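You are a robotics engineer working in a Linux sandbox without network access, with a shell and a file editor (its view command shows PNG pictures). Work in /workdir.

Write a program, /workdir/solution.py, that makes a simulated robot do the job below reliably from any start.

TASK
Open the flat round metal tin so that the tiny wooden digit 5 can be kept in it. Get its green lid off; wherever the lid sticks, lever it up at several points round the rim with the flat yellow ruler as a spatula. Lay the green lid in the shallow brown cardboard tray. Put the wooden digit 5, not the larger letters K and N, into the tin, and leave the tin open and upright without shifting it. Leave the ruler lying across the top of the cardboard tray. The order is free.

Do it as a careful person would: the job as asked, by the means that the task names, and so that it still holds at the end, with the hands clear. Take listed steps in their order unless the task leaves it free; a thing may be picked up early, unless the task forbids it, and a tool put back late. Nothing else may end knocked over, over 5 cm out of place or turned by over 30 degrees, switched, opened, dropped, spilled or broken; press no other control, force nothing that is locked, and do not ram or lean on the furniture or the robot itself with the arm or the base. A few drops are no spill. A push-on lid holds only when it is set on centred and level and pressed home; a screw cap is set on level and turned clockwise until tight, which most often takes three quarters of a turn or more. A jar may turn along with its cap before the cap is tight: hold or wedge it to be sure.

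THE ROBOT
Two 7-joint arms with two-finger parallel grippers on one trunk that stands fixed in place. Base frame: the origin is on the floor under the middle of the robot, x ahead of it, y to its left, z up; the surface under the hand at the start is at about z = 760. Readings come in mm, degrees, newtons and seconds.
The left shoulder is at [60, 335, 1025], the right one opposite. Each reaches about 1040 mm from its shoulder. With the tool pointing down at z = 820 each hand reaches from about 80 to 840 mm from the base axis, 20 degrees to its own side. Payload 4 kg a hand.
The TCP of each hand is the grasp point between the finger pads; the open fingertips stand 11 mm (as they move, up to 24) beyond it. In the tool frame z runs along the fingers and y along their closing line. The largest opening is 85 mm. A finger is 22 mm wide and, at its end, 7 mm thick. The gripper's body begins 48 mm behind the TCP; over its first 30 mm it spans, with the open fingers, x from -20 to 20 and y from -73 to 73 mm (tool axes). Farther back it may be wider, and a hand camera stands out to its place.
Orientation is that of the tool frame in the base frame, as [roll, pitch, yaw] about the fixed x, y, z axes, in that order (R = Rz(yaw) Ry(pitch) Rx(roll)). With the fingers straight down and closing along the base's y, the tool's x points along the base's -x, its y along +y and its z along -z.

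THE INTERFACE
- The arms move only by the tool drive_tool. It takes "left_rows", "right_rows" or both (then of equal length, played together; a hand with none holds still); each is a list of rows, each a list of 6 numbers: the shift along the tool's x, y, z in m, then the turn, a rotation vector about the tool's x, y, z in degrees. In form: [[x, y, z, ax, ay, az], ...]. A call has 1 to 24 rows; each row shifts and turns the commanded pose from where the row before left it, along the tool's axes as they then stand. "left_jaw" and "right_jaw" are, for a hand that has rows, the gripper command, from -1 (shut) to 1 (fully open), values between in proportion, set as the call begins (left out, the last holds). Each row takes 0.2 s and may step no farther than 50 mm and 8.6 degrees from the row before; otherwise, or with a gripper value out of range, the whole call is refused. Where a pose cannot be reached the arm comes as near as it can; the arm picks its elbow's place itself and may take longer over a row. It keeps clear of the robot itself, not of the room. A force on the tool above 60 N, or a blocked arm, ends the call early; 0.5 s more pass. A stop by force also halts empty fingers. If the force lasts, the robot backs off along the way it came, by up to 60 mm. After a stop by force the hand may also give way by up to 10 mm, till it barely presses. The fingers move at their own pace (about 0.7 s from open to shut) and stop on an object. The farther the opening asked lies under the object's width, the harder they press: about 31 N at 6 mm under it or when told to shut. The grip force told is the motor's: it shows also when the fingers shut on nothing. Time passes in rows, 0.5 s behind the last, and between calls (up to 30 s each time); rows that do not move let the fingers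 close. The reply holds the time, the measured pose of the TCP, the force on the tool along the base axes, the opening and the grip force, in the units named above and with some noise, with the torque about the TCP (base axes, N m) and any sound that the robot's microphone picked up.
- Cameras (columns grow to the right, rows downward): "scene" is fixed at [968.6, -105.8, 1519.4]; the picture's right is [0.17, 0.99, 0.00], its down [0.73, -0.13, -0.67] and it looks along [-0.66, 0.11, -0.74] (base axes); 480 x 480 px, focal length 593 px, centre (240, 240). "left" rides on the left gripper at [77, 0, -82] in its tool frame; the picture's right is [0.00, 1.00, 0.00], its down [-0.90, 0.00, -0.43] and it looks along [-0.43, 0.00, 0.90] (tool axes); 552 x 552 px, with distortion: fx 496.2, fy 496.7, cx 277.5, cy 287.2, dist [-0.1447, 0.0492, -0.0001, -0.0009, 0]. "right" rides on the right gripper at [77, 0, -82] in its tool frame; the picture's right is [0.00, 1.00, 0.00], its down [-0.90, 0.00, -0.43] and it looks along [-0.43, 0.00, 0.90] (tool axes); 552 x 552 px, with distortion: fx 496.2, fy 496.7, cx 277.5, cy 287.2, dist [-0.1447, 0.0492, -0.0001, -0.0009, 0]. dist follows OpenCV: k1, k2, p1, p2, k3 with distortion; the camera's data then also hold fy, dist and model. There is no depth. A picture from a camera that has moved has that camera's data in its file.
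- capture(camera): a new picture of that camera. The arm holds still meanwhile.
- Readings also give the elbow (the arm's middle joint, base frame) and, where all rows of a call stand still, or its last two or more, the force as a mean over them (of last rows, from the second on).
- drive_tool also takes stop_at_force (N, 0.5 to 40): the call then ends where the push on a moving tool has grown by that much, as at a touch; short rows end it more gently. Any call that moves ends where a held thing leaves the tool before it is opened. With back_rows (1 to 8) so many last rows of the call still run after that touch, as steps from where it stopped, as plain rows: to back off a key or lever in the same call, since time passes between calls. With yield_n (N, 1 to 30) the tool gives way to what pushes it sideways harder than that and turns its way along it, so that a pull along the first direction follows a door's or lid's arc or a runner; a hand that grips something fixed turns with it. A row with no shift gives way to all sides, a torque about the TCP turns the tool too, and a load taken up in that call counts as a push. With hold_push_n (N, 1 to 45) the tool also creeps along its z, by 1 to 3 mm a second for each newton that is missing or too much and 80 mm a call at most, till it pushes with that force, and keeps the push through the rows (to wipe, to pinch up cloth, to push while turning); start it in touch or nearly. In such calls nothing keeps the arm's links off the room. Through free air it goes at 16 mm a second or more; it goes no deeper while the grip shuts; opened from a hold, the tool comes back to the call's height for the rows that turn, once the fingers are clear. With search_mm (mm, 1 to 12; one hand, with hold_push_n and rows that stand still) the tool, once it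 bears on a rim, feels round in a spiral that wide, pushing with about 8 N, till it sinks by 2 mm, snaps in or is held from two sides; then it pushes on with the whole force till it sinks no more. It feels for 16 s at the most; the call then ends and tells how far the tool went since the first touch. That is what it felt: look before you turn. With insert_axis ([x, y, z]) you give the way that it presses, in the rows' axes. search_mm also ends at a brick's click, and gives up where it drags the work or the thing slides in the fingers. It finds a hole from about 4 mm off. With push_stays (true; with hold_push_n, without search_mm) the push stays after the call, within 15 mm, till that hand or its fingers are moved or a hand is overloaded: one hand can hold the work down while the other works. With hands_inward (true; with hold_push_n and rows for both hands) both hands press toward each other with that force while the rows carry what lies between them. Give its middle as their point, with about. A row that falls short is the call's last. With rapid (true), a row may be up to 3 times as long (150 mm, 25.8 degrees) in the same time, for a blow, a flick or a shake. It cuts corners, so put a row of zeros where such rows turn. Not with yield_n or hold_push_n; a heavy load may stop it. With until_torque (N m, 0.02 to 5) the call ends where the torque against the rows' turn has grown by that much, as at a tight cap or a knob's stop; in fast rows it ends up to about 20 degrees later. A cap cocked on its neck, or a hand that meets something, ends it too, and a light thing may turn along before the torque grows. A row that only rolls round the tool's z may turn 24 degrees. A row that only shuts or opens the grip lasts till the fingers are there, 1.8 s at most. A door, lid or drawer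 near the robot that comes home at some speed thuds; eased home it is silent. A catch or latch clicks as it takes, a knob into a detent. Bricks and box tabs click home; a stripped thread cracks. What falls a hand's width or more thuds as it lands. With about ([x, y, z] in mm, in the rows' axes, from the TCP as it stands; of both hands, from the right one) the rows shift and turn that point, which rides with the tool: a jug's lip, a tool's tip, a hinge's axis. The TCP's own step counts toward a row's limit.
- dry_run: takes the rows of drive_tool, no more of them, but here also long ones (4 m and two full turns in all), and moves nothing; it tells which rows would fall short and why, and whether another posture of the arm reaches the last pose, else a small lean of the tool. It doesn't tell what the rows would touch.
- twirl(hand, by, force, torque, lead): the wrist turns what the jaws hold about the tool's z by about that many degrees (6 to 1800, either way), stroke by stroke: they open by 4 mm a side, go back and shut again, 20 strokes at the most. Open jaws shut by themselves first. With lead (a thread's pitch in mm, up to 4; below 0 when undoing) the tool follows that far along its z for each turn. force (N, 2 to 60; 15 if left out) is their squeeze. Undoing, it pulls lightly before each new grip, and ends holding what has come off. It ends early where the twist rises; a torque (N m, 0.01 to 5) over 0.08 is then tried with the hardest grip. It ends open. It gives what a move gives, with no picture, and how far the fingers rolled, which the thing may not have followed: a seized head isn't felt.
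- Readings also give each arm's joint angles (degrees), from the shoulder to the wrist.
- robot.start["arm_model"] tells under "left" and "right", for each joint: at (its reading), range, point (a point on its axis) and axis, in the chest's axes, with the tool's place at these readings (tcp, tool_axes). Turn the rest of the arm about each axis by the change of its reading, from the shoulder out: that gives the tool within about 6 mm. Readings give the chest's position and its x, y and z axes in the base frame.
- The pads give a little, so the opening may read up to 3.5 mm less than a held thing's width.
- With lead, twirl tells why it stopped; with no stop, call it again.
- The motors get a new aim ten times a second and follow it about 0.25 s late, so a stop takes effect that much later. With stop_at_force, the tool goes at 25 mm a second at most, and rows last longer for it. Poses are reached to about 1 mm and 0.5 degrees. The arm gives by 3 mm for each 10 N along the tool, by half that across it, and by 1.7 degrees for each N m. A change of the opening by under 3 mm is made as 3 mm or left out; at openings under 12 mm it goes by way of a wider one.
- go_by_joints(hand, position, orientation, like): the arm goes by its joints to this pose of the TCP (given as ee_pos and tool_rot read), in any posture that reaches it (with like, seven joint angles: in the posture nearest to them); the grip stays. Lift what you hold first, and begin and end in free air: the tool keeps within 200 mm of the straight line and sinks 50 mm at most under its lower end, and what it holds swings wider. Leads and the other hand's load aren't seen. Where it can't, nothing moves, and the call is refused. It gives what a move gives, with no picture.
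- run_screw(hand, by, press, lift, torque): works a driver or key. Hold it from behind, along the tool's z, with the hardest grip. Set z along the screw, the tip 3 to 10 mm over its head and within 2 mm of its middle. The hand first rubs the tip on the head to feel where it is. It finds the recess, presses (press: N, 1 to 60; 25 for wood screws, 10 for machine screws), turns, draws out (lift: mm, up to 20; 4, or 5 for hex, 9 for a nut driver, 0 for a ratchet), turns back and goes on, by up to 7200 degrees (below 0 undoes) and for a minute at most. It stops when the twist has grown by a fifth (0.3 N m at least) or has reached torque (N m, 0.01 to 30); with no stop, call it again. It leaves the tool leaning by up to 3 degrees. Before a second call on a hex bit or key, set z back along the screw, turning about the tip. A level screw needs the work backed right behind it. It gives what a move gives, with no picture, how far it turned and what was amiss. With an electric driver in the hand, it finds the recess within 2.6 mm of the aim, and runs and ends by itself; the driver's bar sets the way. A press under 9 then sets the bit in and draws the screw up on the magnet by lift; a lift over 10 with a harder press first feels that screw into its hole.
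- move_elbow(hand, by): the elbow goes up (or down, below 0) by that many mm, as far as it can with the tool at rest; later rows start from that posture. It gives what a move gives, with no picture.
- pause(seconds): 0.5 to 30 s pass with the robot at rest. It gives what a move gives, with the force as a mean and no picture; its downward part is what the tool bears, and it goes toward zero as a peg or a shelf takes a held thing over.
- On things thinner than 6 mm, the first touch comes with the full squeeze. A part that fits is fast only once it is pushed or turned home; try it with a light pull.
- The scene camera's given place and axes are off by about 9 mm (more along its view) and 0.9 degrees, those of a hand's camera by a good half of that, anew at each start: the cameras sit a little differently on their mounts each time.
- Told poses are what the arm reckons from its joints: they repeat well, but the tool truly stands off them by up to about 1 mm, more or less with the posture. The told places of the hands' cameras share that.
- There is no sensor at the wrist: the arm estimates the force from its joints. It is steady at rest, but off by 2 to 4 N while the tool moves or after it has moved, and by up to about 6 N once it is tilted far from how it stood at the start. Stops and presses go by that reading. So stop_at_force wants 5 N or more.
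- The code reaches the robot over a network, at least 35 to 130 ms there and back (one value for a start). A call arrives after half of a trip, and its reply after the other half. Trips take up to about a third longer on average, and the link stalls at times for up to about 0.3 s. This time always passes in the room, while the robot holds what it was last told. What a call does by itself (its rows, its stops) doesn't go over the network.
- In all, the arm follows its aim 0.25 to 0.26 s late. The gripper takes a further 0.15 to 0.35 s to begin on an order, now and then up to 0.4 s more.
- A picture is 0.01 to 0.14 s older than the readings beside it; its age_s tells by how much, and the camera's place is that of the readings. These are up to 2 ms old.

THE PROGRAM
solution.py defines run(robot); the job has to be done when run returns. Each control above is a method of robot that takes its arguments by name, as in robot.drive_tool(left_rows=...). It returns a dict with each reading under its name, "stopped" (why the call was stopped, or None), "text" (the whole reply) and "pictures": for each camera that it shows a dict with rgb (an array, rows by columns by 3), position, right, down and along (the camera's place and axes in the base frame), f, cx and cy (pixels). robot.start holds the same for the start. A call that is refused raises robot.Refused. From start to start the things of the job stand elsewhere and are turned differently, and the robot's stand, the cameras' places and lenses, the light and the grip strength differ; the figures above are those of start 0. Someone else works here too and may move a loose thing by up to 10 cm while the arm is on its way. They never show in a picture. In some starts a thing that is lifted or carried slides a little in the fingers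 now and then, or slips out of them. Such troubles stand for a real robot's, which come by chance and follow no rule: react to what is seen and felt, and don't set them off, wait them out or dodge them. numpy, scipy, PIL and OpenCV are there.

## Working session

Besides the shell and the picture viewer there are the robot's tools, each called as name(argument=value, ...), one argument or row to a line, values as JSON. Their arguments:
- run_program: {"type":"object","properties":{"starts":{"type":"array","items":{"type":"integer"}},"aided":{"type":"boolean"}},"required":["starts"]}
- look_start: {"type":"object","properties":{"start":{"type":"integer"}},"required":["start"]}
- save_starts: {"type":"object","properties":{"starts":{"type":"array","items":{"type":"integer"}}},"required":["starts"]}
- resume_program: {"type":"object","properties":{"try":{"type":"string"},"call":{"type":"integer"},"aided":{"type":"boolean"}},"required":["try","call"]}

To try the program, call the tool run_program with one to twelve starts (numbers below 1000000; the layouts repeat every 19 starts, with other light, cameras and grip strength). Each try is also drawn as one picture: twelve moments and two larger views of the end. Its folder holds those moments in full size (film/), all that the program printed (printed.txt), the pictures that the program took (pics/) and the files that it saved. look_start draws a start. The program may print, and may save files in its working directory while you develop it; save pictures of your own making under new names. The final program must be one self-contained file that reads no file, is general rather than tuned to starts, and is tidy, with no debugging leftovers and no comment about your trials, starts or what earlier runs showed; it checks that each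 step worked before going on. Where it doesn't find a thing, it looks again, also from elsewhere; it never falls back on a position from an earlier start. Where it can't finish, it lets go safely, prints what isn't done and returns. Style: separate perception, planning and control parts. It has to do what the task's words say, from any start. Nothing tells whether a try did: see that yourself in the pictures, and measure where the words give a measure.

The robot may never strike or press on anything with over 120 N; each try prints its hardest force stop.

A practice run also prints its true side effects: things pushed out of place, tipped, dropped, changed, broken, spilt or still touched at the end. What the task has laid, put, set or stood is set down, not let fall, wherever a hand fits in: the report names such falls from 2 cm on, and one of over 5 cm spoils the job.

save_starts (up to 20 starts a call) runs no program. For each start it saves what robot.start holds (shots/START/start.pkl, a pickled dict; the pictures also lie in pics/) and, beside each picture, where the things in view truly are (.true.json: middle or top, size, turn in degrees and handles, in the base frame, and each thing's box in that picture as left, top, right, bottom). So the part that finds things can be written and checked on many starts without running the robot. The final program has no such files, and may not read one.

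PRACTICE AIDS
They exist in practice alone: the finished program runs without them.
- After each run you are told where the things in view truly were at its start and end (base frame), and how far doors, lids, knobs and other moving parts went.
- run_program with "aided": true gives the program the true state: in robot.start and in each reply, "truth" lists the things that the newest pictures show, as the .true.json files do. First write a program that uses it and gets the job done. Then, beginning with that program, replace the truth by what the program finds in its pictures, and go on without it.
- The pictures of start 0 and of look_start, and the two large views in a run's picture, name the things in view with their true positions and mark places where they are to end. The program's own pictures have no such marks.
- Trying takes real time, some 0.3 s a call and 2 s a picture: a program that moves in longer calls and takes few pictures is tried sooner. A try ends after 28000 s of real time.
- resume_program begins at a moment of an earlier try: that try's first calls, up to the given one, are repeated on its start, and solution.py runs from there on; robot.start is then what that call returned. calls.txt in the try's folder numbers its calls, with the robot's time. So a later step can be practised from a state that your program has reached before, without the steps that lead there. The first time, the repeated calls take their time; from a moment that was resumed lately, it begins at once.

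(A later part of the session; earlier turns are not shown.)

run_program(
  starts=[61,62,63,64,65,66,67,68,69,70],
)

```text
start 61: the program ran to its end; ended at 320 s after 183 calls; force stops 0; side effects: none; picture: runs/018_start61/film.png
truly, at the start (base frame, mm): tin lid middle [520.0, 0.0, 775.0], turned 90.0 degrees; carton lid top [454.0, -265.0, 764.0], turned 90.0 degrees; wooden digit five middle [506.0, 211.0, 761.0], turned 12.0 degrees; needle tin middle [520.0, 0.0, 768.0], turned 90.0 degrees; ruler middle [338.0, 62.0, 761.0], turned -84.0 degrees; box lid middle [454.0, -265.0, 772.0], turned 90.0 degrees; wooden letter n middle [630.0, -295.0, 761.0], turned 65.0 degrees; plain panel middle [648.0, -197.0, 761.0], turned 85.0 degrees; wooden letter k middle [650.0, -330.0, 761.0], turned 110.0 degrees; engraved panel middle [658.0, -73.0, 761.0], turned 96.0 degrees; slotted base middle [620.0, 90.0, 763.0], turned 94.0 degrees; napkin holder middle [665.0, 325.0, 797.0], turned 93.0 degrees; sanding block middle [850.0, -320.0, 775.0], turned 170.0 degrees; scorched panel middle [849.0, -167.0, 761.0], turned 102.0 degrees; napkin holder middle [742.0, 323.0, 797.0], turned 89.0 degrees
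truly, at the end (base frame, mm): tin lid middle [454.0, -240.0, 769.0], turned 91.0 degrees; carton lid top [454.0, -265.0, 764.0], turned 90.0 degrees; wooden digit five middle [521.0, -1.0, 765.0], turned 6.0 degrees; needle tin middle [521.0, 0.0, 768.0], turned 91.0 degrees; ruler middle [454.0, -265.0, 786.0], turned 180.0 degrees; box lid middle [454.0, -265.0, 772.0], turned 90.0 degrees; napkin holder middle [665.0, 325.0, 797.0], turned 93.0 degrees; wooden letter k middle [650.0, -330.0, 761.0], turned 110.0 degrees; wooden letter n middle [630.0, -295.0, 761.0], turned 65.0 degrees; plain panel middle [648.0, -197.0, 761.0], turned 85.0 degrees
Trouble: the digit is not where it was
The job is done.

start 62: the program ran to its end; ended at 374 s after 216 calls; force stops 0; side effects: none; picture: runs/018_start62/film.png
truly, at the start (base frame, mm): tin lid middle [520.0, 50.0, 775.0], turned 90.0 degrees; carton lid top [439.0, -220.0, 764.0], turned -26.0 degrees; wooden digit five middle [582.0, -63.0, 761.0], turned -51.0 degrees; needle tin middle [520.0, 50.0, 768.0], turned 90.0 degrees; ruler middle [333.0, 75.0, 761.0], turned 82.0 degrees; box lid middle [439.0, -220.0, 772.0], turned -26.0 degrees; slotted base middle [620.0, 140.0, 763.0], turned 94.0 degrees; wooden letter n middle [630.0, -245.0, 761.0], turned 65.0 degrees; wooden letter k middle [650.0, -280.0, 761.0], turned 110.0 degrees; plain panel middle [648.0, -147.0, 761.0], turned 85.0 degrees; engraved panel middle [658.0, -23.0, 761.0], turned 96.0 degrees; napkin holder middle [665.0, 375.0, 797.0], turned 93.0 degrees
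truly, at the end (base frame, mm): tin lid middle [417.0, -208.0, 769.0], turned 94.0 degrees; carton lid top [439.0, -220.0, 764.0], turned -26.0 degrees; wooden digit five middle [519.0, 49.0, 765.0], turned -51.0 degrees; needle tin middle [520.0, 49.0, 768.0], turned 90.0 degrees; ruler middle [442.0, -219.0, 786.0], turned 64.0 degrees; box lid middle [439.0, -220.0, 772.0], turned -26.0 degrees; wooden letter k middle [650.0, -280.0, 761.0], turned 110.0 degrees; wooden letter n middle [630.0, -245.0, 761.0], turned 65.0 degrees; slotted base middle [620.0, 140.0, 763.0], turned 94.0 degrees; plain panel middle [648.0, -147.0, 761.0], turned 85.0 degrees
Trouble: the load has left the fingers
Trouble: the load has left the fingers
Trouble: the load has left the fingers
The job is done.

start 63: the program ran to its end; ended at 334 s after 199 calls; force stops 0; side effects: none; picture: runs/018_start63/film.png
truly, at the start (base frame, mm): tin lid middle [470.0, 100.0, 775.0], turned 90.0 degrees; carton lid top [367.0, -164.0, 764.0], turned 62.0 degrees; wooden digit five middle [239.0, 58.0, 761.0], turned -13.0 degrees; needle tin middle [470.0, 100.0, 768.0], turned 90.0 degrees; ruler middle [291.0, 282.0, 761.0], turned -66.0 degrees; box lid middle [367.0, -164.0, 772.0], turned 62.0 degrees; slotted base middle [570.0, 190.0, 763.0], turned 94.0 degrees; napkin holder middle [615.0, 425.0, 797.0], turned 93.0 degrees; wooden letter n middle [580.0, -195.0, 761.0], turned 65.0 degrees; plain panel middle [598.0, -97.0, 761.0], turned 85.0 degrees; napkin holder middle [692.0, 423.0, 797.0], turned 89.0 degrees; engraved panel middle [608.0, 27.0, 761.0], turned 96.0 degrees; wooden letter k middle [600.0, -230.0, 761.0], turned 110.0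 degrees; varnish bottle middle [807.0, 320.0, 820.0], turned 152.0 degrees; bottle cap middle [800.0, 409.0, 768.0], turned 90.0 degrees; napkin holder middle [735.0, 529.0, 798.0], turned 84.0 degrees
truly, at the end (base frame, mm): tin lid middle [381.0, -143.0, 769.0], turned 92.0 degrees; carton lid top [367.0, -164.0, 764.0], turned 62.0 degrees; wooden digit five middle [469.0, 100.0, 765.0], turned -14.0 degrees; needle tin middle [469.0, 99.0, 768.0], turned 90.0 degrees; ruler middle [365.0, -164.0, 786.0], turned -29.0 degrees; box lid middle [367.0, -164.0, 772.0], turned 62.0 degrees; wooden letter k middle [600.0, -230.0, 761.0], turned 110.0 degrees; slotted base middle [570.0, 190.0, 763.0], turned 94.0 degrees; wooden letter n middle [580.0, -195.0, 761.0], turned 65.0 degrees
Trouble: the ruler is not where it was
Trouble: the load has left the fingers
The job is done.

start 64: the program ran to its end; ended at 523 s after 311 calls; force stops 0; side effects: none; picture: runs/018_start64/film.png
truly, at the start (base frame, mm): tin lid middle [520.0, 100.0, 775.0], turned 90.0 degrees; carton lid top [438.0, -161.0, 764.0], turned -55.0 degrees; wooden digit five middle [288.0, -60.0, 761.0], turned -4.0 degrees; needle tin middle [520.0, 100.0, 768.0], turned 90.0 degrees; ruler middle [410.0, 262.0, 761.0], turned 25.0 degrees; box lid middle [438.0, -161.0, 772.0], turned -55.0 degrees; wooden letter n middle [630.0, -195.0, 761.0], turned 65.0 degrees; wooden letter k middle [650.0, -230.0, 761.0], turned 110.0 degrees; slotted base middle [620.0, 190.0, 763.0], turned 94.0 degrees; plain panel middle [648.0, -97.0, 761.0], turned 85.0 degrees; napkin holder middle [665.0, 425.0, 797.0], turned 93.0 degrees; napkin holder middle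 [742.0, 423.0, 797.0], turned 89.0 degrees; engraved panel middle [658.0, 27.0, 761.0], turned 96.0 degrees; napkin holder middle [678.0, 550.0, 797.0], turned 86.0 degrees; sanding block middle [850.0, -220.0, 775.0], turned 170.0 degrees
truly, at the end (base frame, mm): tin lid middle [425.0, -140.0, 769.0], turned 88.0 degrees; carton lid top [438.0, -161.0, 764.0], turned -55.0 degrees; wooden digit five middle [520.0, 99.0, 765.0], turned -6.0 degrees; needle tin middle [520.0, 99.0, 768.0], turned 90.0 degrees; ruler middle [439.0, -145.0, 786.0], turned 35.0 degrees; box lid middle [438.0, -161.0, 772.0], turned -55.0 degrees; napkin holder middle [665.0, 425.0, 797.0], turned 93.0 degrees; napkin holder middle [678.0, 550.0, 797.0], turned 86.0 degrees; napkin holder middle [665.0, 675.0, 797.0], turned 88.0 degrees; napkin holder middle [742.0, 423.0, 797.0], turned 89.0 degrees; wooden letter k middle [650.0, -230.0, 761.0], turned 110.0 degrees; napkin holder middle [785.0, 529.0, 798.0], turned 84.0 degrees; slotted base middle [620.0, 190.0, 763.0], turned 94.0 degrees; wooden letter n middle [630.0, -195.0, 761.0], turned 65.0 degrees
Trouble: the load has left the fingers
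Trouble: the load has left the fingers
Trouble: the load has left the fingers
Trouble: the load has left the fingers
Trouble: the ruler has slid in the fingers
Trouble in letting go: the load has left the fingers
Trouble: the load has left the fingers
Trouble: the load has left the fingers
Trouble: the fingers did not shut on the thing
The job is done.

start 65: the program ran to its end; ended at 428 s after 254 calls; force stops 0; side effects: none; picture: runs/018_start65/film.png
truly, at the start (base frame, mm): tin lid middle [470.0, 0.0, 775.0], turned 90.0 degrees; carton lid top [444.0, -254.0, 764.0], turned 78.0 degrees; wooden digit five middle [299.0, 166.0, 761.0], turned -159.0 degrees; needle tin middle [470.0, 0.0, 768.0], turned 90.0 degrees; ruler middle [378.0, 60.0, 761.0], turned 100.0 degrees; box lid middle [444.0, -254.0, 772.0], turned 78.0 degrees; napkin holder middle [615.0, 325.0, 797.0], turned 93.0 degrees; plain panel middle [598.0, -197.0, 761.0], turned 85.0 degrees; wooden letter n middle [580.0, -295.0, 761.0], turned 65.0 degrees; slotted base middle [570.0, 90.0, 763.0], turned 94.0 degrees; wooden letter k middle [600.0, -330.0, 761.0], turned 110.0 degrees; napkin holder middle [692.0, 323.0, 797.0], turned 89.0 degrees; engraved panel middle [608.0, -73.0, 761.0], turned 96.0 degrees; napkin holder middle [628.0, 450.0, 797.0], turned 86.0 degrees; varnish bottle middle [807.0, 220.0, 820.0], turned 152.0 degrees; napkin holder middle [735.0, 429.0, 798.0], turned 84.0 degrees
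truly, at the end (base frame, mm): tin lid middle [450.0, -229.0, 769.0], turned 88.0 degrees; carton lid top [444.0, -254.0, 764.0], turned 78.0 degrees; wooden digit five middle [471.0, 0.0, 765.0], turned -158.0 degrees; needle tin middle [471.0, 0.0, 768.0], turned 90.0 degrees; ruler middle [443.0, -258.0, 786.0], turned 157.0 degrees; box lid middle [444.0, -254.0, 772.0], turned 78.0 degrees; wooden letter k middle [600.0, -330.0, 761.0], turned 110.0 degrees; wooden letter n middle [580.0, -295.0, 761.0], turned 65.0 degrees; plain panel middle [598.0, -197.0, 761.0], turned 85.0 degrees
Trouble: the load has left the fingers
Trouble: the load has left the fingers
Trouble: the load has left the fingers
Trouble: the load has left the fingers
Trouble: the load has left the fingers
Trouble: the load has left the fingers
The job is done.

start 66: the program ran to its end; ended at 334 s after 185 calls; force stops 0; side effects: none; picture: runs/018_start66/film.png
truly, at the start (base frame, mm): tin lid middle [470.0, 0.0, 775.0], turned 90.0 degrees; carton lid top [374.0, -195.0, 764.0], turned -44.0 degrees; wooden digit five middle [534.0, -165.0, 761.0], turned -111.0 degrees; needle tin middle [470.0, 0.0, 768.0], turned 90.0 degrees; ruler middle [289.0, 107.0, 761.0], turned -99.0 degrees; box lid middle [374.0, -195.0, 772.0], turned -44.0 degrees; wooden letter k middle [600.0, -330.0, 761.0], turned 110.0 degrees; wooden letter n middle [580.0, -295.0, 761.0], turned 65.0 degrees; plain panel middle [598.0, -197.0, 761.0], turned 85.0 degrees; slotted base middle [570.0, 90.0, 763.0], turned 94.0 degrees; engraved panel middle [608.0, -73.0, 761.0], turned 96.0 degrees; sanding block middle [800.0, -320.0, 775.0], turned 170.0 degrees; napkin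 holder middle [615.0, 325.0, 797.0], turned 93.0 degrees; scorched panel middle [799.0, -167.0, 761.0], turned 102.0 degrees; napkin holder middle [692.0, 323.0, 797.0], turned 89.0 degrees
truly, at the end (base frame, mm): tin lid middle [357.0, -177.0, 769.0], turned 86.0 degrees; carton lid top [374.0, -195.0, 764.0], turned -44.0 degrees; wooden digit five middle [470.0, 1.0, 765.0], turned -110.0 degrees; needle tin middle [470.0, 0.0, 768.0], turned 90.0 degrees; ruler middle [371.0, -194.0, 786.0], turned -134.0 degrees; box lid middle [374.0, -195.0, 772.0], turned -44.0 degrees; wooden letter k middle [600.0, -330.0, 761.0], turned 110.0 degrees; wooden letter n middle [580.0, -295.0, 761.0], turned 65.0 degrees; plain panel middle [598.0, -197.0, 761.0], turned 85.0 degrees
Trouble: the ruler is not where it was
The job is done.

start 67: the program ran to its end; ended at 321 s after 193 calls; force stops 0; side effects: none; picture: runs/018_start67/film.png
truly, at the start (base frame, mm): tin lid middle [520.0, 0.0, 775.0], turned 90.0 degrees; carton lid top [494.0, -205.0, 764.0], turned 66.0 degrees; wooden digit five middle [418.0, 90.0, 761.0], turned -67.0 degrees; needle tin middle [520.0, 0.0, 768.0], turned 90.0 degrees; ruler middle [353.0, 45.0, 761.0], turned 85.0 degrees; box lid middle [494.0, -205.0, 772.0], turned 66.0 degrees; wooden letter n middle [630.0, -295.0, 761.0], turned 65.0 degrees; wooden letter k middle [650.0, -330.0, 761.0], turned 110.0 degrees; plain panel middle [648.0, -197.0, 761.0], turned 85.0 degrees; slotted base middle [620.0, 90.0, 763.0], turned 94.0 degrees; engraved panel middle [658.0, -73.0, 761.0], turned 96.0 degrees; napkin holder middle [665.0, 325.0, 797.0], turned 93.0 degrees
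truly, at the end (base frame, mm): tin lid middle [506.0, -183.0, 769.0], turned 88.0 degrees; carton lid top [494.0, -205.0, 764.0], turned 66.0 degrees; wooden digit five middle [521.0, -2.0, 765.0], turned -66.0 degrees; needle tin middle [520.0, -1.0, 768.0], turned 92.0 degrees; ruler middle [495.0, -205.0, 786.0], turned -24.0 degrees; box lid middle [494.0, -205.0, 772.0], turned 66.0 degrees; wooden letter k middle [650.0, -330.0, 761.0], turned 110.0 degrees; wooden letter n middle [630.0, -295.0, 761.0], turned 65.0 degrees; plain panel middle [648.0, -197.0, 761.0], turned 85.0 degrees
Trouble: the load has left the fingers
The job is done.

start 68: the program ran to its end; ended at 332 s after 203 calls; force stops 0; side effects: none; picture: runs/018_start68/film.png
truly, at the start (base frame, mm): tin lid middle [570.0, 0.0, 775.0], turned 90.0 degrees; carton lid top [521.0, -203.0, 764.0], turned 65.0 degrees; wooden digit five middle [485.0, 43.0, 761.0], turned -83.0 degrees; needle tin middle [570.0, 0.0, 768.0], turned 90.0 degrees; ruler middle [470.0, 242.0, 761.0], turned 93.0 degrees; box lid middle [521.0, -203.0, 772.0], turned 65.0 degrees; slotted base middle [670.0, 90.0, 763.0], turned 94.0 degrees; plain panel middle [698.0, -197.0, 761.0], turned 85.0 degrees; wooden letter n middle [680.0, -295.0, 761.0], turned 65.0 degrees; engraved panel middle [708.0, -73.0, 761.0], turned 96.0 degrees; napkin holder middle [715.0, 325.0, 797.0], turned 93.0 degrees
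truly, at the end (base frame, mm): tin lid middle [533.0, -180.0, 769.0], turned 86.0 degrees; carton lid top [521.0, -203.0, 764.0], turned 65.0 degrees; wooden digit five middle [570.0, -2.0, 765.0], turned -85.0 degrees; needle tin middle [570.0, 1.0, 768.0], turned 90.0 degrees; ruler middle [521.0, -202.0, 786.0], turned 155.0 degrees; box lid middle [521.0, -203.0, 772.0], turned 65.0 degrees; napkin holder middle [715.0, 325.0, 797.0], turned 93.0 degrees; wooden letter k middle [700.0, -330.0, 761.0], turned 110.0 degrees; wooden letter n middle [680.0, -295.0, 761.0], turned 65.0 degrees; napkin holder middle [792.0, 323.0, 797.0], turned 89.0 degrees; plain panel middle [698.0, -197.0, 761.0], turned 85.0 degrees
Trouble: the ruler is not where it was
Trouble: the load has left the fingers
The job is done.

start 69: the program ran to its end; ended at 316 s after 172 calls; force stops 0; side effects: none; picture: runs/018_start69/film.png
truly, at the start (base frame, mm): tin lid middle [570.0, 100.0, 775.0], turned 90.0 degrees; carton lid top [496.0, -109.0, 764.0], turned 102.0 degrees; wooden digit five middle [613.0, 43.0, 761.0], turned -119.0 degrees; needle tin middle [570.0, 100.0, 768.0], turned 90.0 degrees; ruler middle [412.0, 196.0, 761.0], turned -79.0 degrees; box lid middle [496.0, -109.0, 772.0], turned 102.0 degrees; wooden letter n middle [680.0, -195.0, 761.0], turned 65.0 degrees; plain panel middle [698.0, -97.0, 761.0], turned 85.0 degrees; wooden letter k middle [700.0, -230.0, 761.0], turned 110.0 degrees; slotted base middle [670.0, 190.0, 763.0], turned 94.0 degrees; engraved panel middle [708.0, 27.0, 761.0], turned 96.0 degrees; napkin holder middle [715.0, 425.0, 797.0], turned 93.0 degrees; napkin holder middle [792.0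, 423.0, 797.0], turned 89.0 degrees; napkin holder middle [728.0, 550.0, 797.0], turned 86.0 degrees
truly, at the end (base frame, mm): tin lid middle [491.0, -85.0, 769.0], turned 92.0 degrees; carton lid top [496.0, -109.0, 764.0], turned 102.0 degrees; wooden digit five middle [572.0, 100.0, 765.0], turned -118.0 degrees; needle tin middle [572.0, 99.0, 768.0], turned 89.0 degrees; ruler middle [495.0, -108.0, 786.0], turned -169.0 degrees; box lid middle [496.0, -109.0, 772.0], turned 102.0 degrees; slotted base middle [670.0, 190.0, 763.0], turned 94.0 degrees; wooden letter n middle [680.0, -195.0, 761.0], turned 65.0 degrees
The job is done.

start 70: the program ran to its end; ended at 286 s after 170 calls; force stops 0; side effects: none; picture: runs/018_start70/film.png
truly, at the start (base frame, mm): tin lid middle [570.0, 0.0, 775.0], turned 90.0 degrees; carton lid top [509.0, -191.0, 764.0], turned -83.0 degrees; wooden digit five middle [477.0, 128.0, 761.0], turned -35.0 degrees; needle tin middle [570.0, 0.0, 768.0], turned 90.0 degrees; ruler middle [379.0, 17.0, 761.0], turned -82.0 degrees; box lid middle [509.0, -191.0, 772.0], turned -83.0 degrees; slotted base middle [670.0, 90.0, 763.0], turned 94.0 degrees; napkin holder middle [715.0, 325.0, 797.0], turned 93.0 degrees; wooden letter n middle [680.0, -295.0, 761.0], turned 65.0 degrees; plain panel middle [698.0, -197.0, 761.0], turned 85.0 degrees; wooden letter k middle [700.0, -330.0, 761.0], turned 110.0 degrees; engraved panel middle [708.0, -73.0, 761.0], turned 96.0 degrees; napkin holder middle [792.0, 323.0, 797.0], turned 89.0 degrees; napkin holder middle [728.0, 450.0, 797.0], turned 86.0 degrees; varnish bottle middle [907.0, 220.0, 820.0], turned 152.0 degrees
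truly, at the end (base frame, mm): tin lid middle [506.0, -167.0, 769.0], turned 86.0 degrees; carton lid top [509.0, -191.0, 764.0], turned -83.0 degrees; wooden digit five middle [571.0, -3.0, 765.0], turned -34.0 degrees; needle tin middle [572.0, -2.0, 768.0], turned 90.0 degrees; ruler middle [510.0, -191.0, 786.0], turned 7.0 degrees; box lid middle [509.0, -191.0, 772.0], turned -83.0 degrees; plain panel middle [698.0, -197.0, 761.0], turned 85.0 degrees
The job is done.
```

View /workdir/runs/018_start64/film.png

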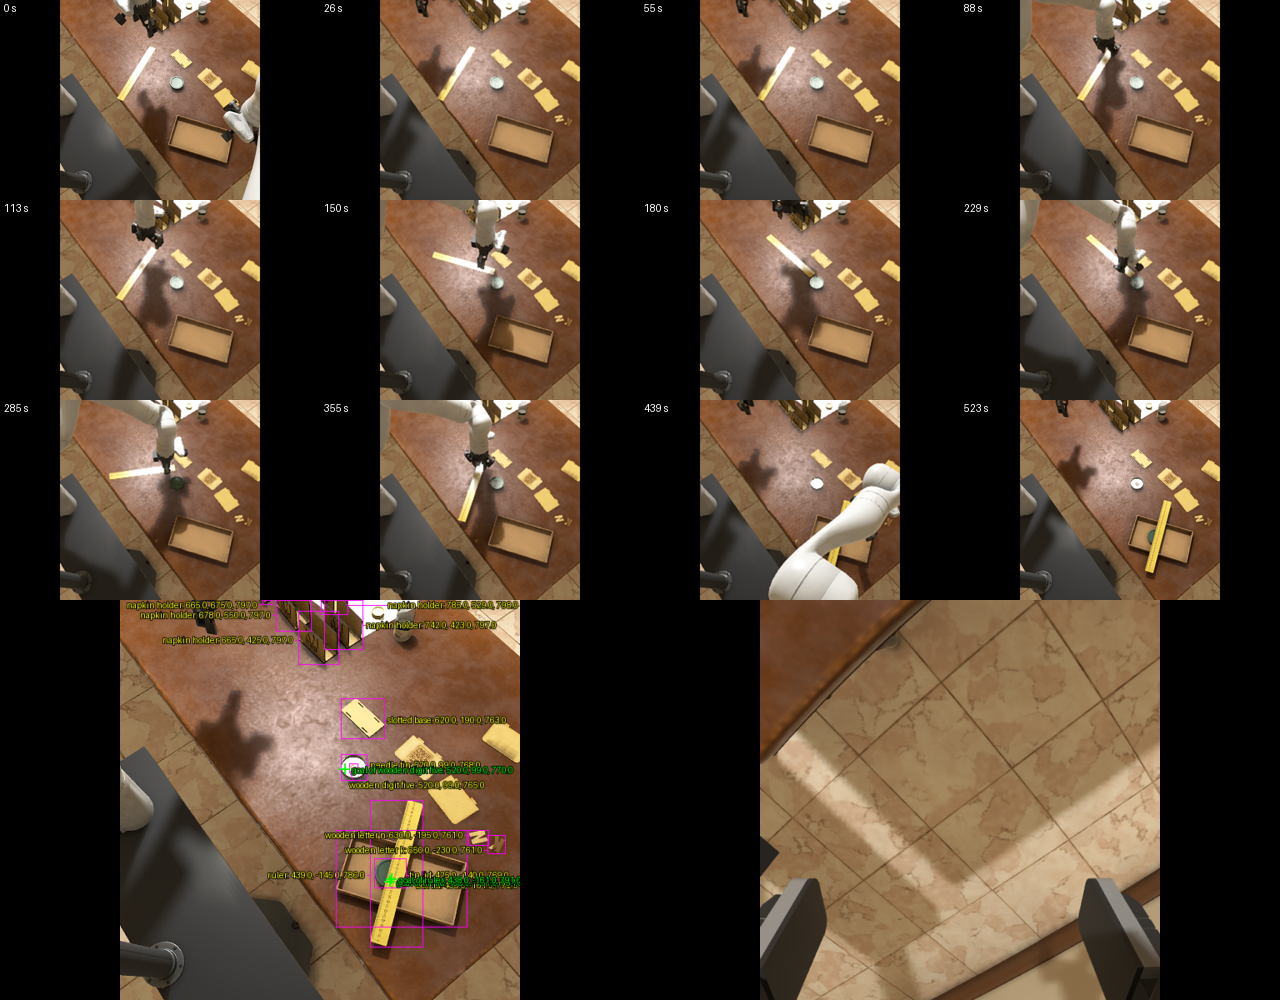

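View /workdir/runs/018_start65/film.png

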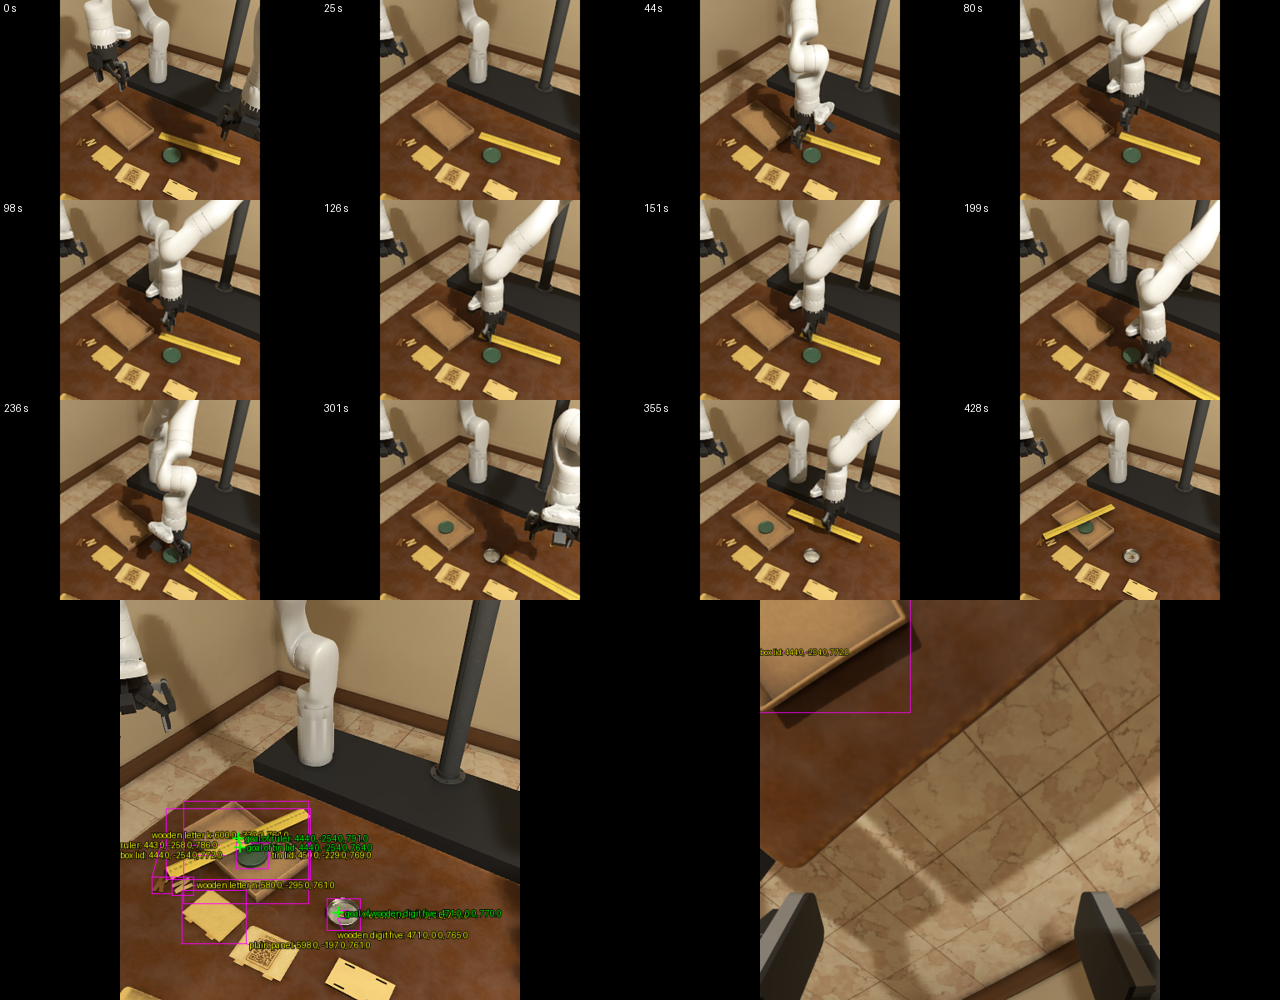

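run_program(
  starts=[71,72,73,74,75,76,77,78,79,80,81,82],
)

```text
start 71: the program ran to its end; ended at 441 s after 248 calls; force stops 0; side effects: none; picture: runs/019_start71/film.png
truly, at the start (base frame, mm): tin lid middle [520.0, 0.0, 775.0], turned 90.0 degrees; carton lid top [464.0, -263.0, 764.0], turned 53.0 degrees; wooden digit five middle [430.0, 128.0, 761.0], turned -164.0 degrees; needle tin middle [520.0, 0.0, 768.0], turned 90.0 degrees; ruler middle [352.0, 183.0, 761.0], turned -109.0 degrees; box lid middle [464.0, -263.0, 772.0], turned 53.0 degrees; wooden letter n middle [630.0, -295.0, 761.0], turned 65.0 degrees; wooden letter k middle [650.0, -330.0, 761.0], turned 110.0 degrees; plain panel middle [648.0, -197.0, 761.0], turned 85.0 degrees; slotted base middle [620.0, 90.0, 763.0], turned 94.0 degrees; napkin holder middle [665.0, 325.0, 797.0], turned 93.0 degrees; sanding block middle [850.0, -320.0, 775.0], turned 170.0 degrees; engraved panel middle [658.0, -73.0, 761.0], turned 96.0 degrees; napkin holder middle [742.0, 323.0, 797.0], turned 89.0 degrees; scorched panel middle [849.0, -166.0, 761.0], turned 102.0 degrees; napkin holder middle [678.0, 450.0, 797.0], turned 86.0 degrees
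truly, at the end (base frame, mm): tin lid middle [480.0, -243.0, 769.0], turned 86.0 degrees; carton lid top [464.0, -263.0, 764.0], turned 53.0 degrees; wooden digit five middle [524.0, -2.0, 765.0], turned -167.0 degrees; needle tin middle [522.0, -2.0, 768.0], turned 95.0 degrees; ruler middle [461.0, -262.0, 786.0], turned -37.0 degrees; box lid middle [464.0, -263.0, 772.0], turned 53.0 degrees; wooden letter k middle [650.0, -330.0, 761.0], turned 110.0 degrees; wooden letter n middle [630.0, -295.0, 761.0], turned 65.0 degrees; plain panel middle [648.0, -197.0, 761.0], turned 85.0 degrees
Trouble: the load has left the fingers
Trouble: the load has left the fingers
Trouble: the load has left the fingers
Trouble: the load has left the fingers
Trouble: the load has left the fingers
Trouble: the load has left the fingers
The job is done.

start 72: the program ran to its end; ended at 407 s after 248 calls; force stops 0; side effects: none; picture: runs/019_start72/film.png
truly, at the start (base frame, mm): tin lid middle [520.0, 50.0, 775.0], turned 90.0 degrees; carton lid top [446.0, -204.0, 764.0], turned -94.0 degrees; wooden digit five middle [575.0, 189.0, 761.0], turned 80.0 degrees; needle tin middle [520.0, 50.0, 768.0], turned 90.0 degrees; ruler middle [337.0, 251.0, 761.0], turned -77.0 degrees; box lid middle [446.0, -204.0, 772.0], turned -94.0 degrees; wooden letter n middle [630.0, -245.0, 761.0], turned 65.0 degrees; slotted base middle [620.0, 140.0, 763.0], turned 94.0 degrees; plain panel middle [648.0, -147.0, 761.0], turned 85.0 degrees; wooden letter k middle [650.0, -280.0, 761.0], turned 110.0 degrees; napkin holder middle [665.0, 375.0, 797.0], turned 93.0 degrees; engraved panel middle [658.0, -23.0, 761.0], turned 96.0 degrees
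truly, at the end (base frame, mm): tin lid middle [447.0, -178.0, 769.0], turned 96.0 degrees; carton lid top [446.0, -204.0, 764.0], turned -94.0 degrees; wooden digit five middle [520.0, 50.0, 765.0], turned 62.0 degrees; needle tin middle [521.0, 49.0, 768.0], turned 89.0 degrees; ruler middle [448.0, -204.0, 786.0], turned -4.0 degrees; box lid middle [446.0, -204.0, 772.0], turned -94.0 degrees; napkin holder middle [665.0, 375.0, 797.0], turned 93.0 degrees; wooden letter k middle [650.0, -280.0, 761.0], turned 110.0 degrees; wooden letter n middle [630.0, -245.0, 761.0], turned 65.0 degrees; slotted base middle [620.0, 140.0, 763.0], turned 94.0 degrees; plain panel middle [648.0, -147.0, 761.0], turned 85.0 degrees
Trouble: the load has left the fingers
Trouble: the load has left the fingers
Trouble: the load has left the fingers
Trouble: the digit is not where it was
The job is done.

start 73: the program ran to its end; ended at 360 s after 215 calls; force stops 0; side effects: none; picture: runs/019_start73/film.png
truly, at the start (base frame, mm): tin lid middle [470.0, 50.0, 775.0], turned 90.0 degrees; carton lid top [420.0, -170.0, 764.0], turned 90.0 degrees; wooden digit five middle [473.0, -12.0, 761.0], turned -83.0 degrees; needle tin middle [470.0, 50.0, 768.0], turned 90.0 degrees; ruler middle [386.0, 293.0, 761.0], turned -54.0 degrees; box lid middle [420.0, -170.0, 772.0], turned 90.0 degrees; slotted base middle [570.0, 140.0, 763.0], turned 94.0 degrees; plain panel middle [598.0, -147.0, 761.0], turned 85.0 degrees; wooden letter n middle [580.0, -245.0, 761.0], turned 65.0 degrees; napkin holder middle [615.0, 375.0, 797.0], turned 93.0 degrees; wooden letter k middle [600.0, -280.0, 761.0], turned 110.0 degrees; napkin holder middle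 [692.0, 373.0, 797.0], turned 89.0 degrees; engraved panel middle [608.0, -23.0, 761.0], turned 96.0 degrees; varnish bottle middle [807.0, 270.0, 820.0], turned 152.0 degrees; napkin holder middle [628.0, 500.0, 797.0], turned 86.0 degrees; sanding block middle [800.0, -270.0, 775.0], turned 170.0 degrees
truly, at the end (base frame, mm): tin lid middle [419.0, -145.0, 769.0], turned 83.0 degrees; carton lid top [420.0, -170.0, 764.0], turned 90.0 degrees; wooden digit five middle [469.0, 51.0, 765.0], turned -84.0 degrees; needle tin middle [470.0, 50.0, 768.0], turned 90.0 degrees; ruler middle [419.0, -171.0, 786.0], turned 0.0 degrees; box lid middle [420.0, -170.0, 772.0], turned 90.0 degrees; napkin holder middle [628.0, 500.0, 797.0], turned 86.0 degrees; napkin holder middle [615.0, 375.0, 797.0], turned 93.0 degrees; napkin holder middle [615.0, 625.0, 797.0], turned 88.0 degrees; napkin holder middle [692.0, 373.0, 797.0], turned 89.0 degrees; napkin holder middle [735.0, 479.0, 798.0], turned 84.0 degrees; napkin holder middle [715.0, 607.0, 798.0], turned 86.0 degrees; slotted base middle [570.0, 140.0, 763.0], turned 94.0 degrees; paper sheet middle [809.0, 523.0, 760.0], its own corners [[918.0, 317.0, 760.0], [904.0, 729.0, 760.0], [669.0, 721.0, 760.0], [720.0, 326.0, 760.0]], 100% lying open; plain panel middle [598.0, -147.0, 761.0], turned 85.0 degrees; bottle cap middle [800.0, 359.0, 768.0], turned 90.0 degrees
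Trouble: the ruler is not where it was
Trouble: the load has left the fingers
Trouble: the load has left the fingers
The job is done.

start 74: the program ran to its end; ended at 298 s after 172 calls; force stops 0; side effects: none; picture: runs/019_start74/film.png
truly, at the start (base frame, mm): tin lid middle [520.0, 0.0, 775.0], turned 90.0 degrees; carton lid top [411.0, -197.0, 764.0], turned 80.0 degrees; wooden digit five middle [444.0, 55.0, 761.0], turned 52.0 degrees; needle tin middle [520.0, 0.0, 768.0], turned 90.0 degrees; ruler middle [370.0, 174.0, 761.0], turned -94.0 degrees; box lid middle [411.0, -197.0, 772.0], turned 80.0 degrees; napkin holder middle [665.0, 325.0, 797.0], turned 93.0 degrees; slotted base middle [620.0, 90.0, 763.0], turned 94.0 degrees; napkin holder middle [742.0, 323.0, 797.0], turned 89.0 degrees; napkin holder middle [678.0, 450.0, 797.0], turned 86.0 degrees; plain panel middle [648.0, -197.0, 761.0], turned 85.0 degrees; wooden letter n middle [630.0, -295.0, 761.0], turned 65.0 degrees; engraved panel middle [658.0, -73.0, 761.0], turned 96.0 degrees; wooden letter k middle [650.0, -330.0, 761.0], turned 110.0 degrees; varnish bottle middle [857.0, 220.0, 820.0], turned 152.0 degrees; napkin holder middle [785.0, 429.0, 798.0], turned 84.0 degrees
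truly, at the end (base frame, mm): tin lid middle [417.0, -173.0, 769.0], turned 89.0 degrees; carton lid top [411.0, -197.0, 764.0], turned 80.0 degrees; wooden digit five middle [520.0, 0.0, 765.0], turned 52.0 degrees; needle tin middle [520.0, -1.0, 768.0], turned 90.0 degrees; ruler middle [409.0, -196.0, 786.0], turned -10.0 degrees; box lid middle [411.0, -197.0, 772.0], turned 80.0 degrees; napkin holder middle [678.0, 450.0, 797.0], turned 86.0 degrees; napkin holder middle [665.0, 325.0, 797.0], turned 93.0 degrees; wooden letter k middle [650.0, -330.0, 761.0], turned 110.0 degrees; wooden letter n middle [630.0, -295.0, 761.0], turned 65.0 degrees; plain panel middle [648.0, -197.0, 761.0], turned 85.0 degrees
The job is done.

start 75: the program ran to its end; ended at 303 s after 184 calls; force stops 0; side effects: none; picture: runs/019_start75/film.png
truly, at the start (base frame, mm): tin lid middle [470.0, 0.0, 775.0], turned 90.0 degrees; carton lid top [413.0, -193.0, 764.0], turned 98.0 degrees; wooden digit five middle [395.0, 237.0, 761.0], turned -122.0 degrees; needle tin middle [470.0, 0.0, 768.0], turned 90.0 degrees; ruler middle [286.0, 129.0, 761.0], turned 82.0 degrees; box lid middle [413.0, -193.0, 772.0], turned 98.0 degrees; plain panel middle [598.0, -197.0, 761.0], turned 85.0 degrees; engraved panel middle [608.0, -73.0, 761.0], turned 96.0 degrees; wooden letter n middle [580.0, -295.0, 761.0], turned 65.0 degrees; wooden letter k middle [600.0, -330.0, 761.0], turned 110.0 degrees; slotted base middle [570.0, 90.0, 763.0], turned 94.0 degrees; scorched panel middle [799.0, -166.0, 761.0], turned 102.0 degrees; napkin holder middle [615.0, 325.0, 797.0], turned 93.0 degrees; sanding block middle [800.0, -320.0, 775.0],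 turned 170.0 degrees; napkin holder middle [692.0, 323.0, 797.0], turned 89.0 degrees
truly, at the end (base frame, mm): tin lid middle [410.0, -167.0, 769.0], turned 88.0 degrees; carton lid top [413.0, -193.0, 764.0], turned 98.0 degrees; wooden digit five middle [471.0, 0.0, 765.0], turned -120.0 degrees; needle tin middle [471.0, 0.0, 768.0], turned 90.0 degrees; ruler middle [385.0, -166.0, 786.0], turned -163.0 degrees; box lid middle [413.0, -193.0, 772.0], turned 98.0 degrees; napkin holder middle [615.0, 325.0, 797.0], turned 93.0 degrees; wooden letter k middle [600.0, -330.0, 761.0], turned 110.0 degrees; wooden letter n middle [580.0, -295.0, 761.0], turned 65.0 degrees; plain panel middle [598.0, -197.0, 761.0], turned 85.0 degrees
Trouble: the load has left the fingers
Trouble: the load has left the fingers
The job is done.

start 76: the program ran to its end; ended at 329 s after 194 calls; force stops 0; side effects: none; picture: runs/019_start76/film.png
truly, at the start (base frame, mm): tin lid middle [520.0, 50.0, 775.0], turned 90.0 degrees; carton lid top [409.0, -164.0, 764.0], turned -130.0 degrees; wooden digit five middle [576.0, -22.0, 761.0], turned -101.0 degrees; needle tin middle [520.0, 50.0, 768.0], turned 90.0 degrees; ruler middle [387.0, 291.0, 761.0], turned -150.0 degrees; box lid middle [409.0, -164.0, 772.0], turned -130.0 degrees; wooden letter n middle [630.0, -245.0, 761.0], turned 65.0 degrees; wooden letter k middle [650.0, -280.0, 761.0], turned 110.0 degrees; plain panel middle [648.0, -147.0, 761.0], turned 85.0 degrees; engraved panel middle [658.0, -23.0, 761.0], turned 96.0 degrees; slotted base middle [620.0, 140.0, 763.0], turned 94.0 degrees; sanding block middle [850.0, -270.0, 775.0], turned 170.0 degrees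; napkin holder middle [665.0, 375.0, 797.0], turned 93.0 degrees; scorched panel middle [849.0, -116.0, 761.0], turned 102.0 degrees
truly, at the end (base frame, mm): tin lid middle [425.0, -145.0, 769.0], turned 91.0 degrees; carton lid top [409.0, -164.0, 764.0], turned -130.0 degrees; wooden digit five middle [521.0, 50.0, 765.0], turned 80.0 degrees; needle tin middle [520.0, 50.0, 768.0], turned 90.0 degrees; ruler middle [408.0, -163.0, 786.0], turned 140.0 degrees; box lid middle [409.0, -164.0, 772.0], turned -130.0 degrees; napkin holder middle [665.0, 375.0, 797.0], turned 93.0 degrees; wooden letter k middle [650.0, -280.0, 761.0], turned 110.0 degrees; wooden letter n middle [630.0, -245.0, 761.0], turned 65.0 degrees; slotted base middle [620.0, 140.0, 763.0], turned 94.0 degrees; plain panel middle [648.0, -147.0, 761.0], turned 85.0 degrees
Trouble: the load has left the fingers
The job is done.

start 77: the program ran to its end; ended at 302 s after 181 calls; force stops 0; side effects: none; picture: runs/019_start77/film.png
truly, at the start (base frame, mm): tin lid middle [520.0, 0.0, 775.0], turned 90.0 degrees; carton lid top [414.0, -225.0, 764.0], turned 92.0 degrees; wooden digit five middle [589.0, -144.0, 761.0], turned 157.0 degrees; needle tin middle [520.0, 0.0, 768.0], turned 90.0 degrees; ruler middle [392.0, 218.0, 761.0], turned 133.0 degrees; box lid middle [414.0, -225.0, 772.0], turned 92.0 degrees; slotted base middle [620.0, 90.0, 763.0], turned 94.0 degrees; wooden letter n middle [630.0, -295.0, 761.0], turned 65.0 degrees; wooden letter k middle [650.0, -330.0, 761.0], turned 110.0 degrees; plain panel middle [648.0, -197.0, 761.0], turned 85.0 degrees; napkin holder middle [665.0, 325.0, 797.0], turned 93.0 degrees;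 engraved panel middle [658.0, -73.0, 761.0], turned 96.0 degrees; napkin holder middle [742.0, 323.0, 797.0], turned 89.0 degrees
truly, at the end (base frame, mm): tin lid middle [413.0, -200.0, 769.0], turned 91.0 degrees; carton lid top [414.0, -225.0, 764.0], turned 92.0 degrees; wooden digit five middle [519.0, -1.0, 765.0], turned 156.0 degrees; needle tin middle [520.0, 0.0, 768.0], turned 90.0 degrees; ruler middle [417.0, -224.0, 786.0], turned -178.0 degrees; box lid middle [414.0, -225.0, 772.0], turned 92.0 degrees; plain panel middle [648.0, -197.0, 761.0], turned 85.0 degrees
Trouble: the ruler is not where it was
The job is done.

start 78: the program ran to its end; ended at 322 s after 192 calls; force stops 0; side effects: none; picture: runs/019_start78/film.png
truly, at the start (base frame, mm): tin lid middle [470.0, 50.0, 775.0], turned 90.0 degrees; carton lid top [423.0, -192.0, 764.0], turned -56.0 degrees; wooden digit five middle [514.0, 208.0, 761.0], turned 119.0 degrees; needle tin middle [470.0, 50.0, 768.0], turned 90.0 degrees; ruler middle [355.0, 211.0, 761.0], turned -70.0 degrees; box lid middle [423.0, -192.0, 772.0], turned -56.0 degrees; napkin holder middle [615.0, 375.0, 797.0], turned 93.0 degrees; plain panel middle [598.0, -147.0, 761.0], turned 85.0 degrees; slotted base middle [570.0, 140.0, 763.0], turned 94.0 degrees; wooden letter n middle [580.0, -245.0, 761.0], turned 65.0 degrees; engraved panel middle [608.0, -23.0, 761.0], turned 96.0 degrees; napkin holder middle [692.0, 373.0, 797.0], turned 89.0 degrees; wooden letter k middle [600.0, -280.0, 761.0], turned 110.0 degrees; napkin holder middle [628.0, 500.0, 797.0], turned 86.0 degrees; varnish bottle middle [807.0, 270.0, 820.0], turned 152.0 degrees; napkin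 holder middle [735.0, 480.0, 798.0], turned 84.0 degrees
truly, at the end (base frame, mm): tin lid middle [409.0, -171.0, 769.0], turned 95.0 degrees; carton lid top [423.0, -192.0, 764.0], turned -56.0 degrees; wooden digit five middle [470.0, 50.0, 765.0], turned 120.0 degrees; needle tin middle [470.0, 50.0, 768.0], turned 90.0 degrees; ruler middle [424.0, -192.0, 786.0], turned 35.0 degrees; box lid middle [423.0, -192.0, 772.0], turned -56.0 degrees; napkin holder middle [615.0, 375.0, 797.0], turned 93.0 degrees; wooden letter k middle [600.0, -280.0, 761.0], turned 110.0 degrees; wooden letter n middle [580.0, -245.0, 761.0], turned 65.0 degrees; slotted base middle [570.0, 140.0, 763.0], turned 94.0 degrees; plain panel middle [598.0, -147.0, 761.0], turned 85.0 degrees
Trouble: the load has left the fingers
The job is done.

start 79: the program ran to its end; ended at 283 s after 170 calls; force stops 0; side effects: none; picture: runs/019_start79/film.png
truly, at the start (base frame, mm): tin lid middle [520.0, 50.0, 775.0], turned 90.0 degrees; carton lid top [456.0, -112.0, 764.0], turned -28.0 degrees; wooden digit five middle [394.0, 209.0, 761.0], turned 99.0 degrees; needle tin middle [520.0, 50.0, 768.0], turned 90.0 degrees; ruler middle [427.0, 145.0, 761.0], turned 174.0 degrees; box lid middle [456.0, -112.0, 772.0], turned -28.0 degrees; wooden letter n middle [630.0, -245.0, 761.0], turned 65.0 degrees; plain panel middle [648.0, -147.0, 761.0], turned 85.0 degrees; wooden letter k middle [650.0, -280.0, 761.0], turned 110.0 degrees; slotted base middle [620.0, 140.0, 763.0], turned 94.0 degrees; engraved panel middle [658.0, -23.0, 761.0], turned 96.0 degrees; napkin holder middle [665.0, 375.0, 797.0], turned 93.0 degrees; napkin holder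 middle [742.0, 373.0, 797.0], turned 89.0 degrees; napkin holder middle [678.0, 500.0, 797.0], turned 86.0 degrees; sanding block middle [850.0, -270.0, 775.0], turned 170.0 degrees; scorched panel middle [849.0, -116.0, 761.0], turned 102.0 degrees
truly, at the end (base frame, mm): tin lid middle [434.0, -100.0, 769.0], turned 93.0 degrees; carton lid top [456.0, -112.0, 764.0], turned -28.0 degrees; wooden digit five middle [521.0, 50.0, 765.0], turned 100.0 degrees; needle tin middle [521.0, 49.0, 768.0], turned 90.0 degrees; ruler middle [464.0, -139.0, 786.0], turned -118.0 degrees; box lid middle [456.0, -112.0, 772.0], turned -28.0 degrees; wooden letter n middle [630.0, -245.0, 761.0], turned 65.0 degrees; slotted base middle [620.0, 140.0, 763.0], turned 94.0 degrees; plain panel middle [648.0, -147.0, 761.0], turned 85.0 degrees
Trouble: the load has left the fingers
The job is done.

start 80: the program ran to its end; ended at 303 s after 174 calls; force stops 0; side effects: none; picture: runs/019_start80/film.png
truly, at the start (base frame, mm): tin lid middle [520.0, 0.0, 775.0], turned 90.0 degrees; carton lid top [454.0, -265.0, 764.0], turned 90.0 degrees; wooden digit five middle [506.0, 211.0, 761.0], turned 12.0 degrees; needle tin middle [520.0, 0.0, 768.0], turned 90.0 degrees; ruler middle [338.0, 62.0, 761.0], turned -84.0 degrees; box lid middle [454.0, -265.0, 772.0], turned 90.0 degrees; wooden letter n middle [630.0, -295.0, 761.0], turned 65.0 degrees; napkin holder middle [665.0, 325.0, 797.0], turned 93.0 degrees; wooden letter k middle [650.0, -330.0, 761.0], turned 110.0 degrees; slotted base middle [620.0, 90.0, 763.0], turned 94.0 degrees; plain panel middle [648.0, -197.0, 761.0], turned 85.0 degrees; napkin holder middle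 [742.0, 323.0, 797.0], turned 89.0 degrees; engraved panel middle [658.0, -73.0, 761.0], turned 96.0 degrees; napkin holder middle [678.0, 450.0, 797.0], turned 86.0 degrees; varnish bottle middle [857.0, 220.0, 820.0], turned 152.0 degrees; napkin holder middle [785.0, 430.0, 798.0], turned 84.0 degrees
truly, at the end (base frame, mm): tin lid middle [454.0, -240.0, 769.0], turned 89.0 degrees; carton lid top [454.0, -265.0, 764.0], turned 90.0 degrees; wooden digit five middle [522.0, -1.0, 765.0], turned 10.0 degrees; needle tin middle [521.0, 0.0, 768.0], turned 90.0 degrees; ruler middle [454.0, -264.0, 786.0], turned -179.0 degrees; box lid middle [454.0, -265.0, 772.0], turned 90.0 degrees; wooden letter k middle [650.0, -330.0, 761.0], turned 110.0 degrees; wooden letter n middle [630.0, -295.0, 761.0], turned 65.0 degrees; plain panel middle [648.0, -197.0, 761.0], turned 85.0 degrees
The job is done.

start 81: the program ran to its end; ended at 288 s after 168 calls; force stops 0; side effects: none; picture: runs/019_start81/film.png
truly, at the start (base frame, mm): tin lid middle [520.0, 50.0, 775.0], turned 90.0 degrees; carton lid top [439.0, -220.0, 764.0], turned -26.0 degrees; wooden digit five middle [582.0, -63.0, 761.0], turned -51.0 degrees; needle tin middle [520.0, 50.0, 768.0], turned 90.0 degrees; ruler middle [333.0, 75.0, 761.0], turned 82.0 degrees; box lid middle [439.0, -220.0, 772.0], turned -26.0 degrees; slotted base middle [620.0, 140.0, 763.0], turned 94.0 degrees; engraved panel middle [658.0, -23.0, 761.0], turned 96.0 degrees; napkin holder middle [665.0, 375.0, 797.0], turned 93.0 degrees; napkin holder middle [742.0, 373.0, 797.0], turned 89.0 degrees; plain panel middle [648.0, -147.0, 761.0], turned 85.0 degrees; wooden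 letter n middle [630.0, -245.0, 761.0], turned 65.0 degrees; varnish bottle middle [857.0, 270.0, 820.0], turned 152.0 degrees; wooden letter k middle [650.0, -280.0, 761.0], turned 110.0 degrees
truly, at the end (base frame, mm): tin lid middle [417.0, -208.0, 769.0], turned 93.0 degrees; carton lid top [439.0, -220.0, 764.0], turned -26.0 degrees; wooden digit five middle [520.0, 49.0, 765.0], turned -50.0 degrees; needle tin middle [520.0, 50.0, 768.0], turned 90.0 degrees; ruler middle [438.0, -222.0, 786.0], turned 65.0 degrees; box lid middle [439.0, -220.0, 772.0], turned -26.0 degrees; wooden letter k middle [650.0, -280.0, 761.0], turned 110.0 degrees; wooden letter n middle [630.0, -245.0, 761.0], turned 65.0 degrees; slotted base middle [620.0, 140.0, 763.0], turned 94.0 degrees; plain panel middle [648.0, -147.0, 761.0], turned 85.0 degrees
Trouble: the load has left the fingers
The job is done.

start 82: the program ran to its end; ended at 352 s after 208 calls; force stops 0; side effects: none; picture: runs/019_start82/film.png
truly, at the start (base frame, mm): tin lid middle [470.0, 100.0, 775.0], turned 90.0 degrees; carton lid top [367.0, -164.0, 764.0], turned 62.0 degrees; wooden digit five middle [239.0, 58.0, 761.0], turned -13.0 degrees; needle tin middle [470.0, 100.0, 768.0], turned 90.0 degrees; ruler middle [291.0, 282.0, 761.0], turned -66.0 degrees; box lid middle [367.0, -164.0, 772.0], turned 62.0 degrees; slotted base middle [570.0, 190.0, 763.0], turned 94.0 degrees; wooden letter n middle [580.0, -195.0, 761.0], turned 65.0 degrees; wooden letter k middle [600.0, -230.0, 761.0], turned 110.0 degrees; plain panel middle [598.0, -97.0, 761.0], turned 85.0 degrees; napkin holder middle [615.0, 425.0, 797.0], turned 93.0 degrees; engraved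 panel middle [608.0, 27.0, 761.0], turned 96.0 degrees; napkin holder middle [692.0, 423.0, 797.0], turned 89.0 degrees; sanding block middle [800.0, -220.0, 775.0], turned 170.0 degrees; varnish bottle middle [807.0, 320.0, 820.0], turned 152.0 degrees; scorched panel middle [799.0, -66.0, 761.0], turned 102.0 degrees
truly, at the end (base frame, mm): tin lid middle [381.0, -142.0, 769.0], turned 93.0 degrees; carton lid top [367.0, -164.0, 764.0], turned 62.0 degrees; wooden digit five middle [470.0, 100.0, 765.0], turned -12.0 degrees; needle tin middle [470.0, 100.0, 768.0], turned 90.0 degrees; ruler middle [363.0, -163.0, 786.0], turned -28.0 degrees; box lid middle [367.0, -164.0, 772.0], turned 62.0 degrees; wooden letter k middle [600.0, -230.0, 761.0], turned 110.0 degrees; slotted base middle [570.0, 190.0, 763.0], turned 94.0 degrees; wooden letter n middle [580.0, -195.0, 761.0], turned 65.0 degrees
Trouble: the load has left the fingers
Trouble: the load has left the fingers
The job is done.
```

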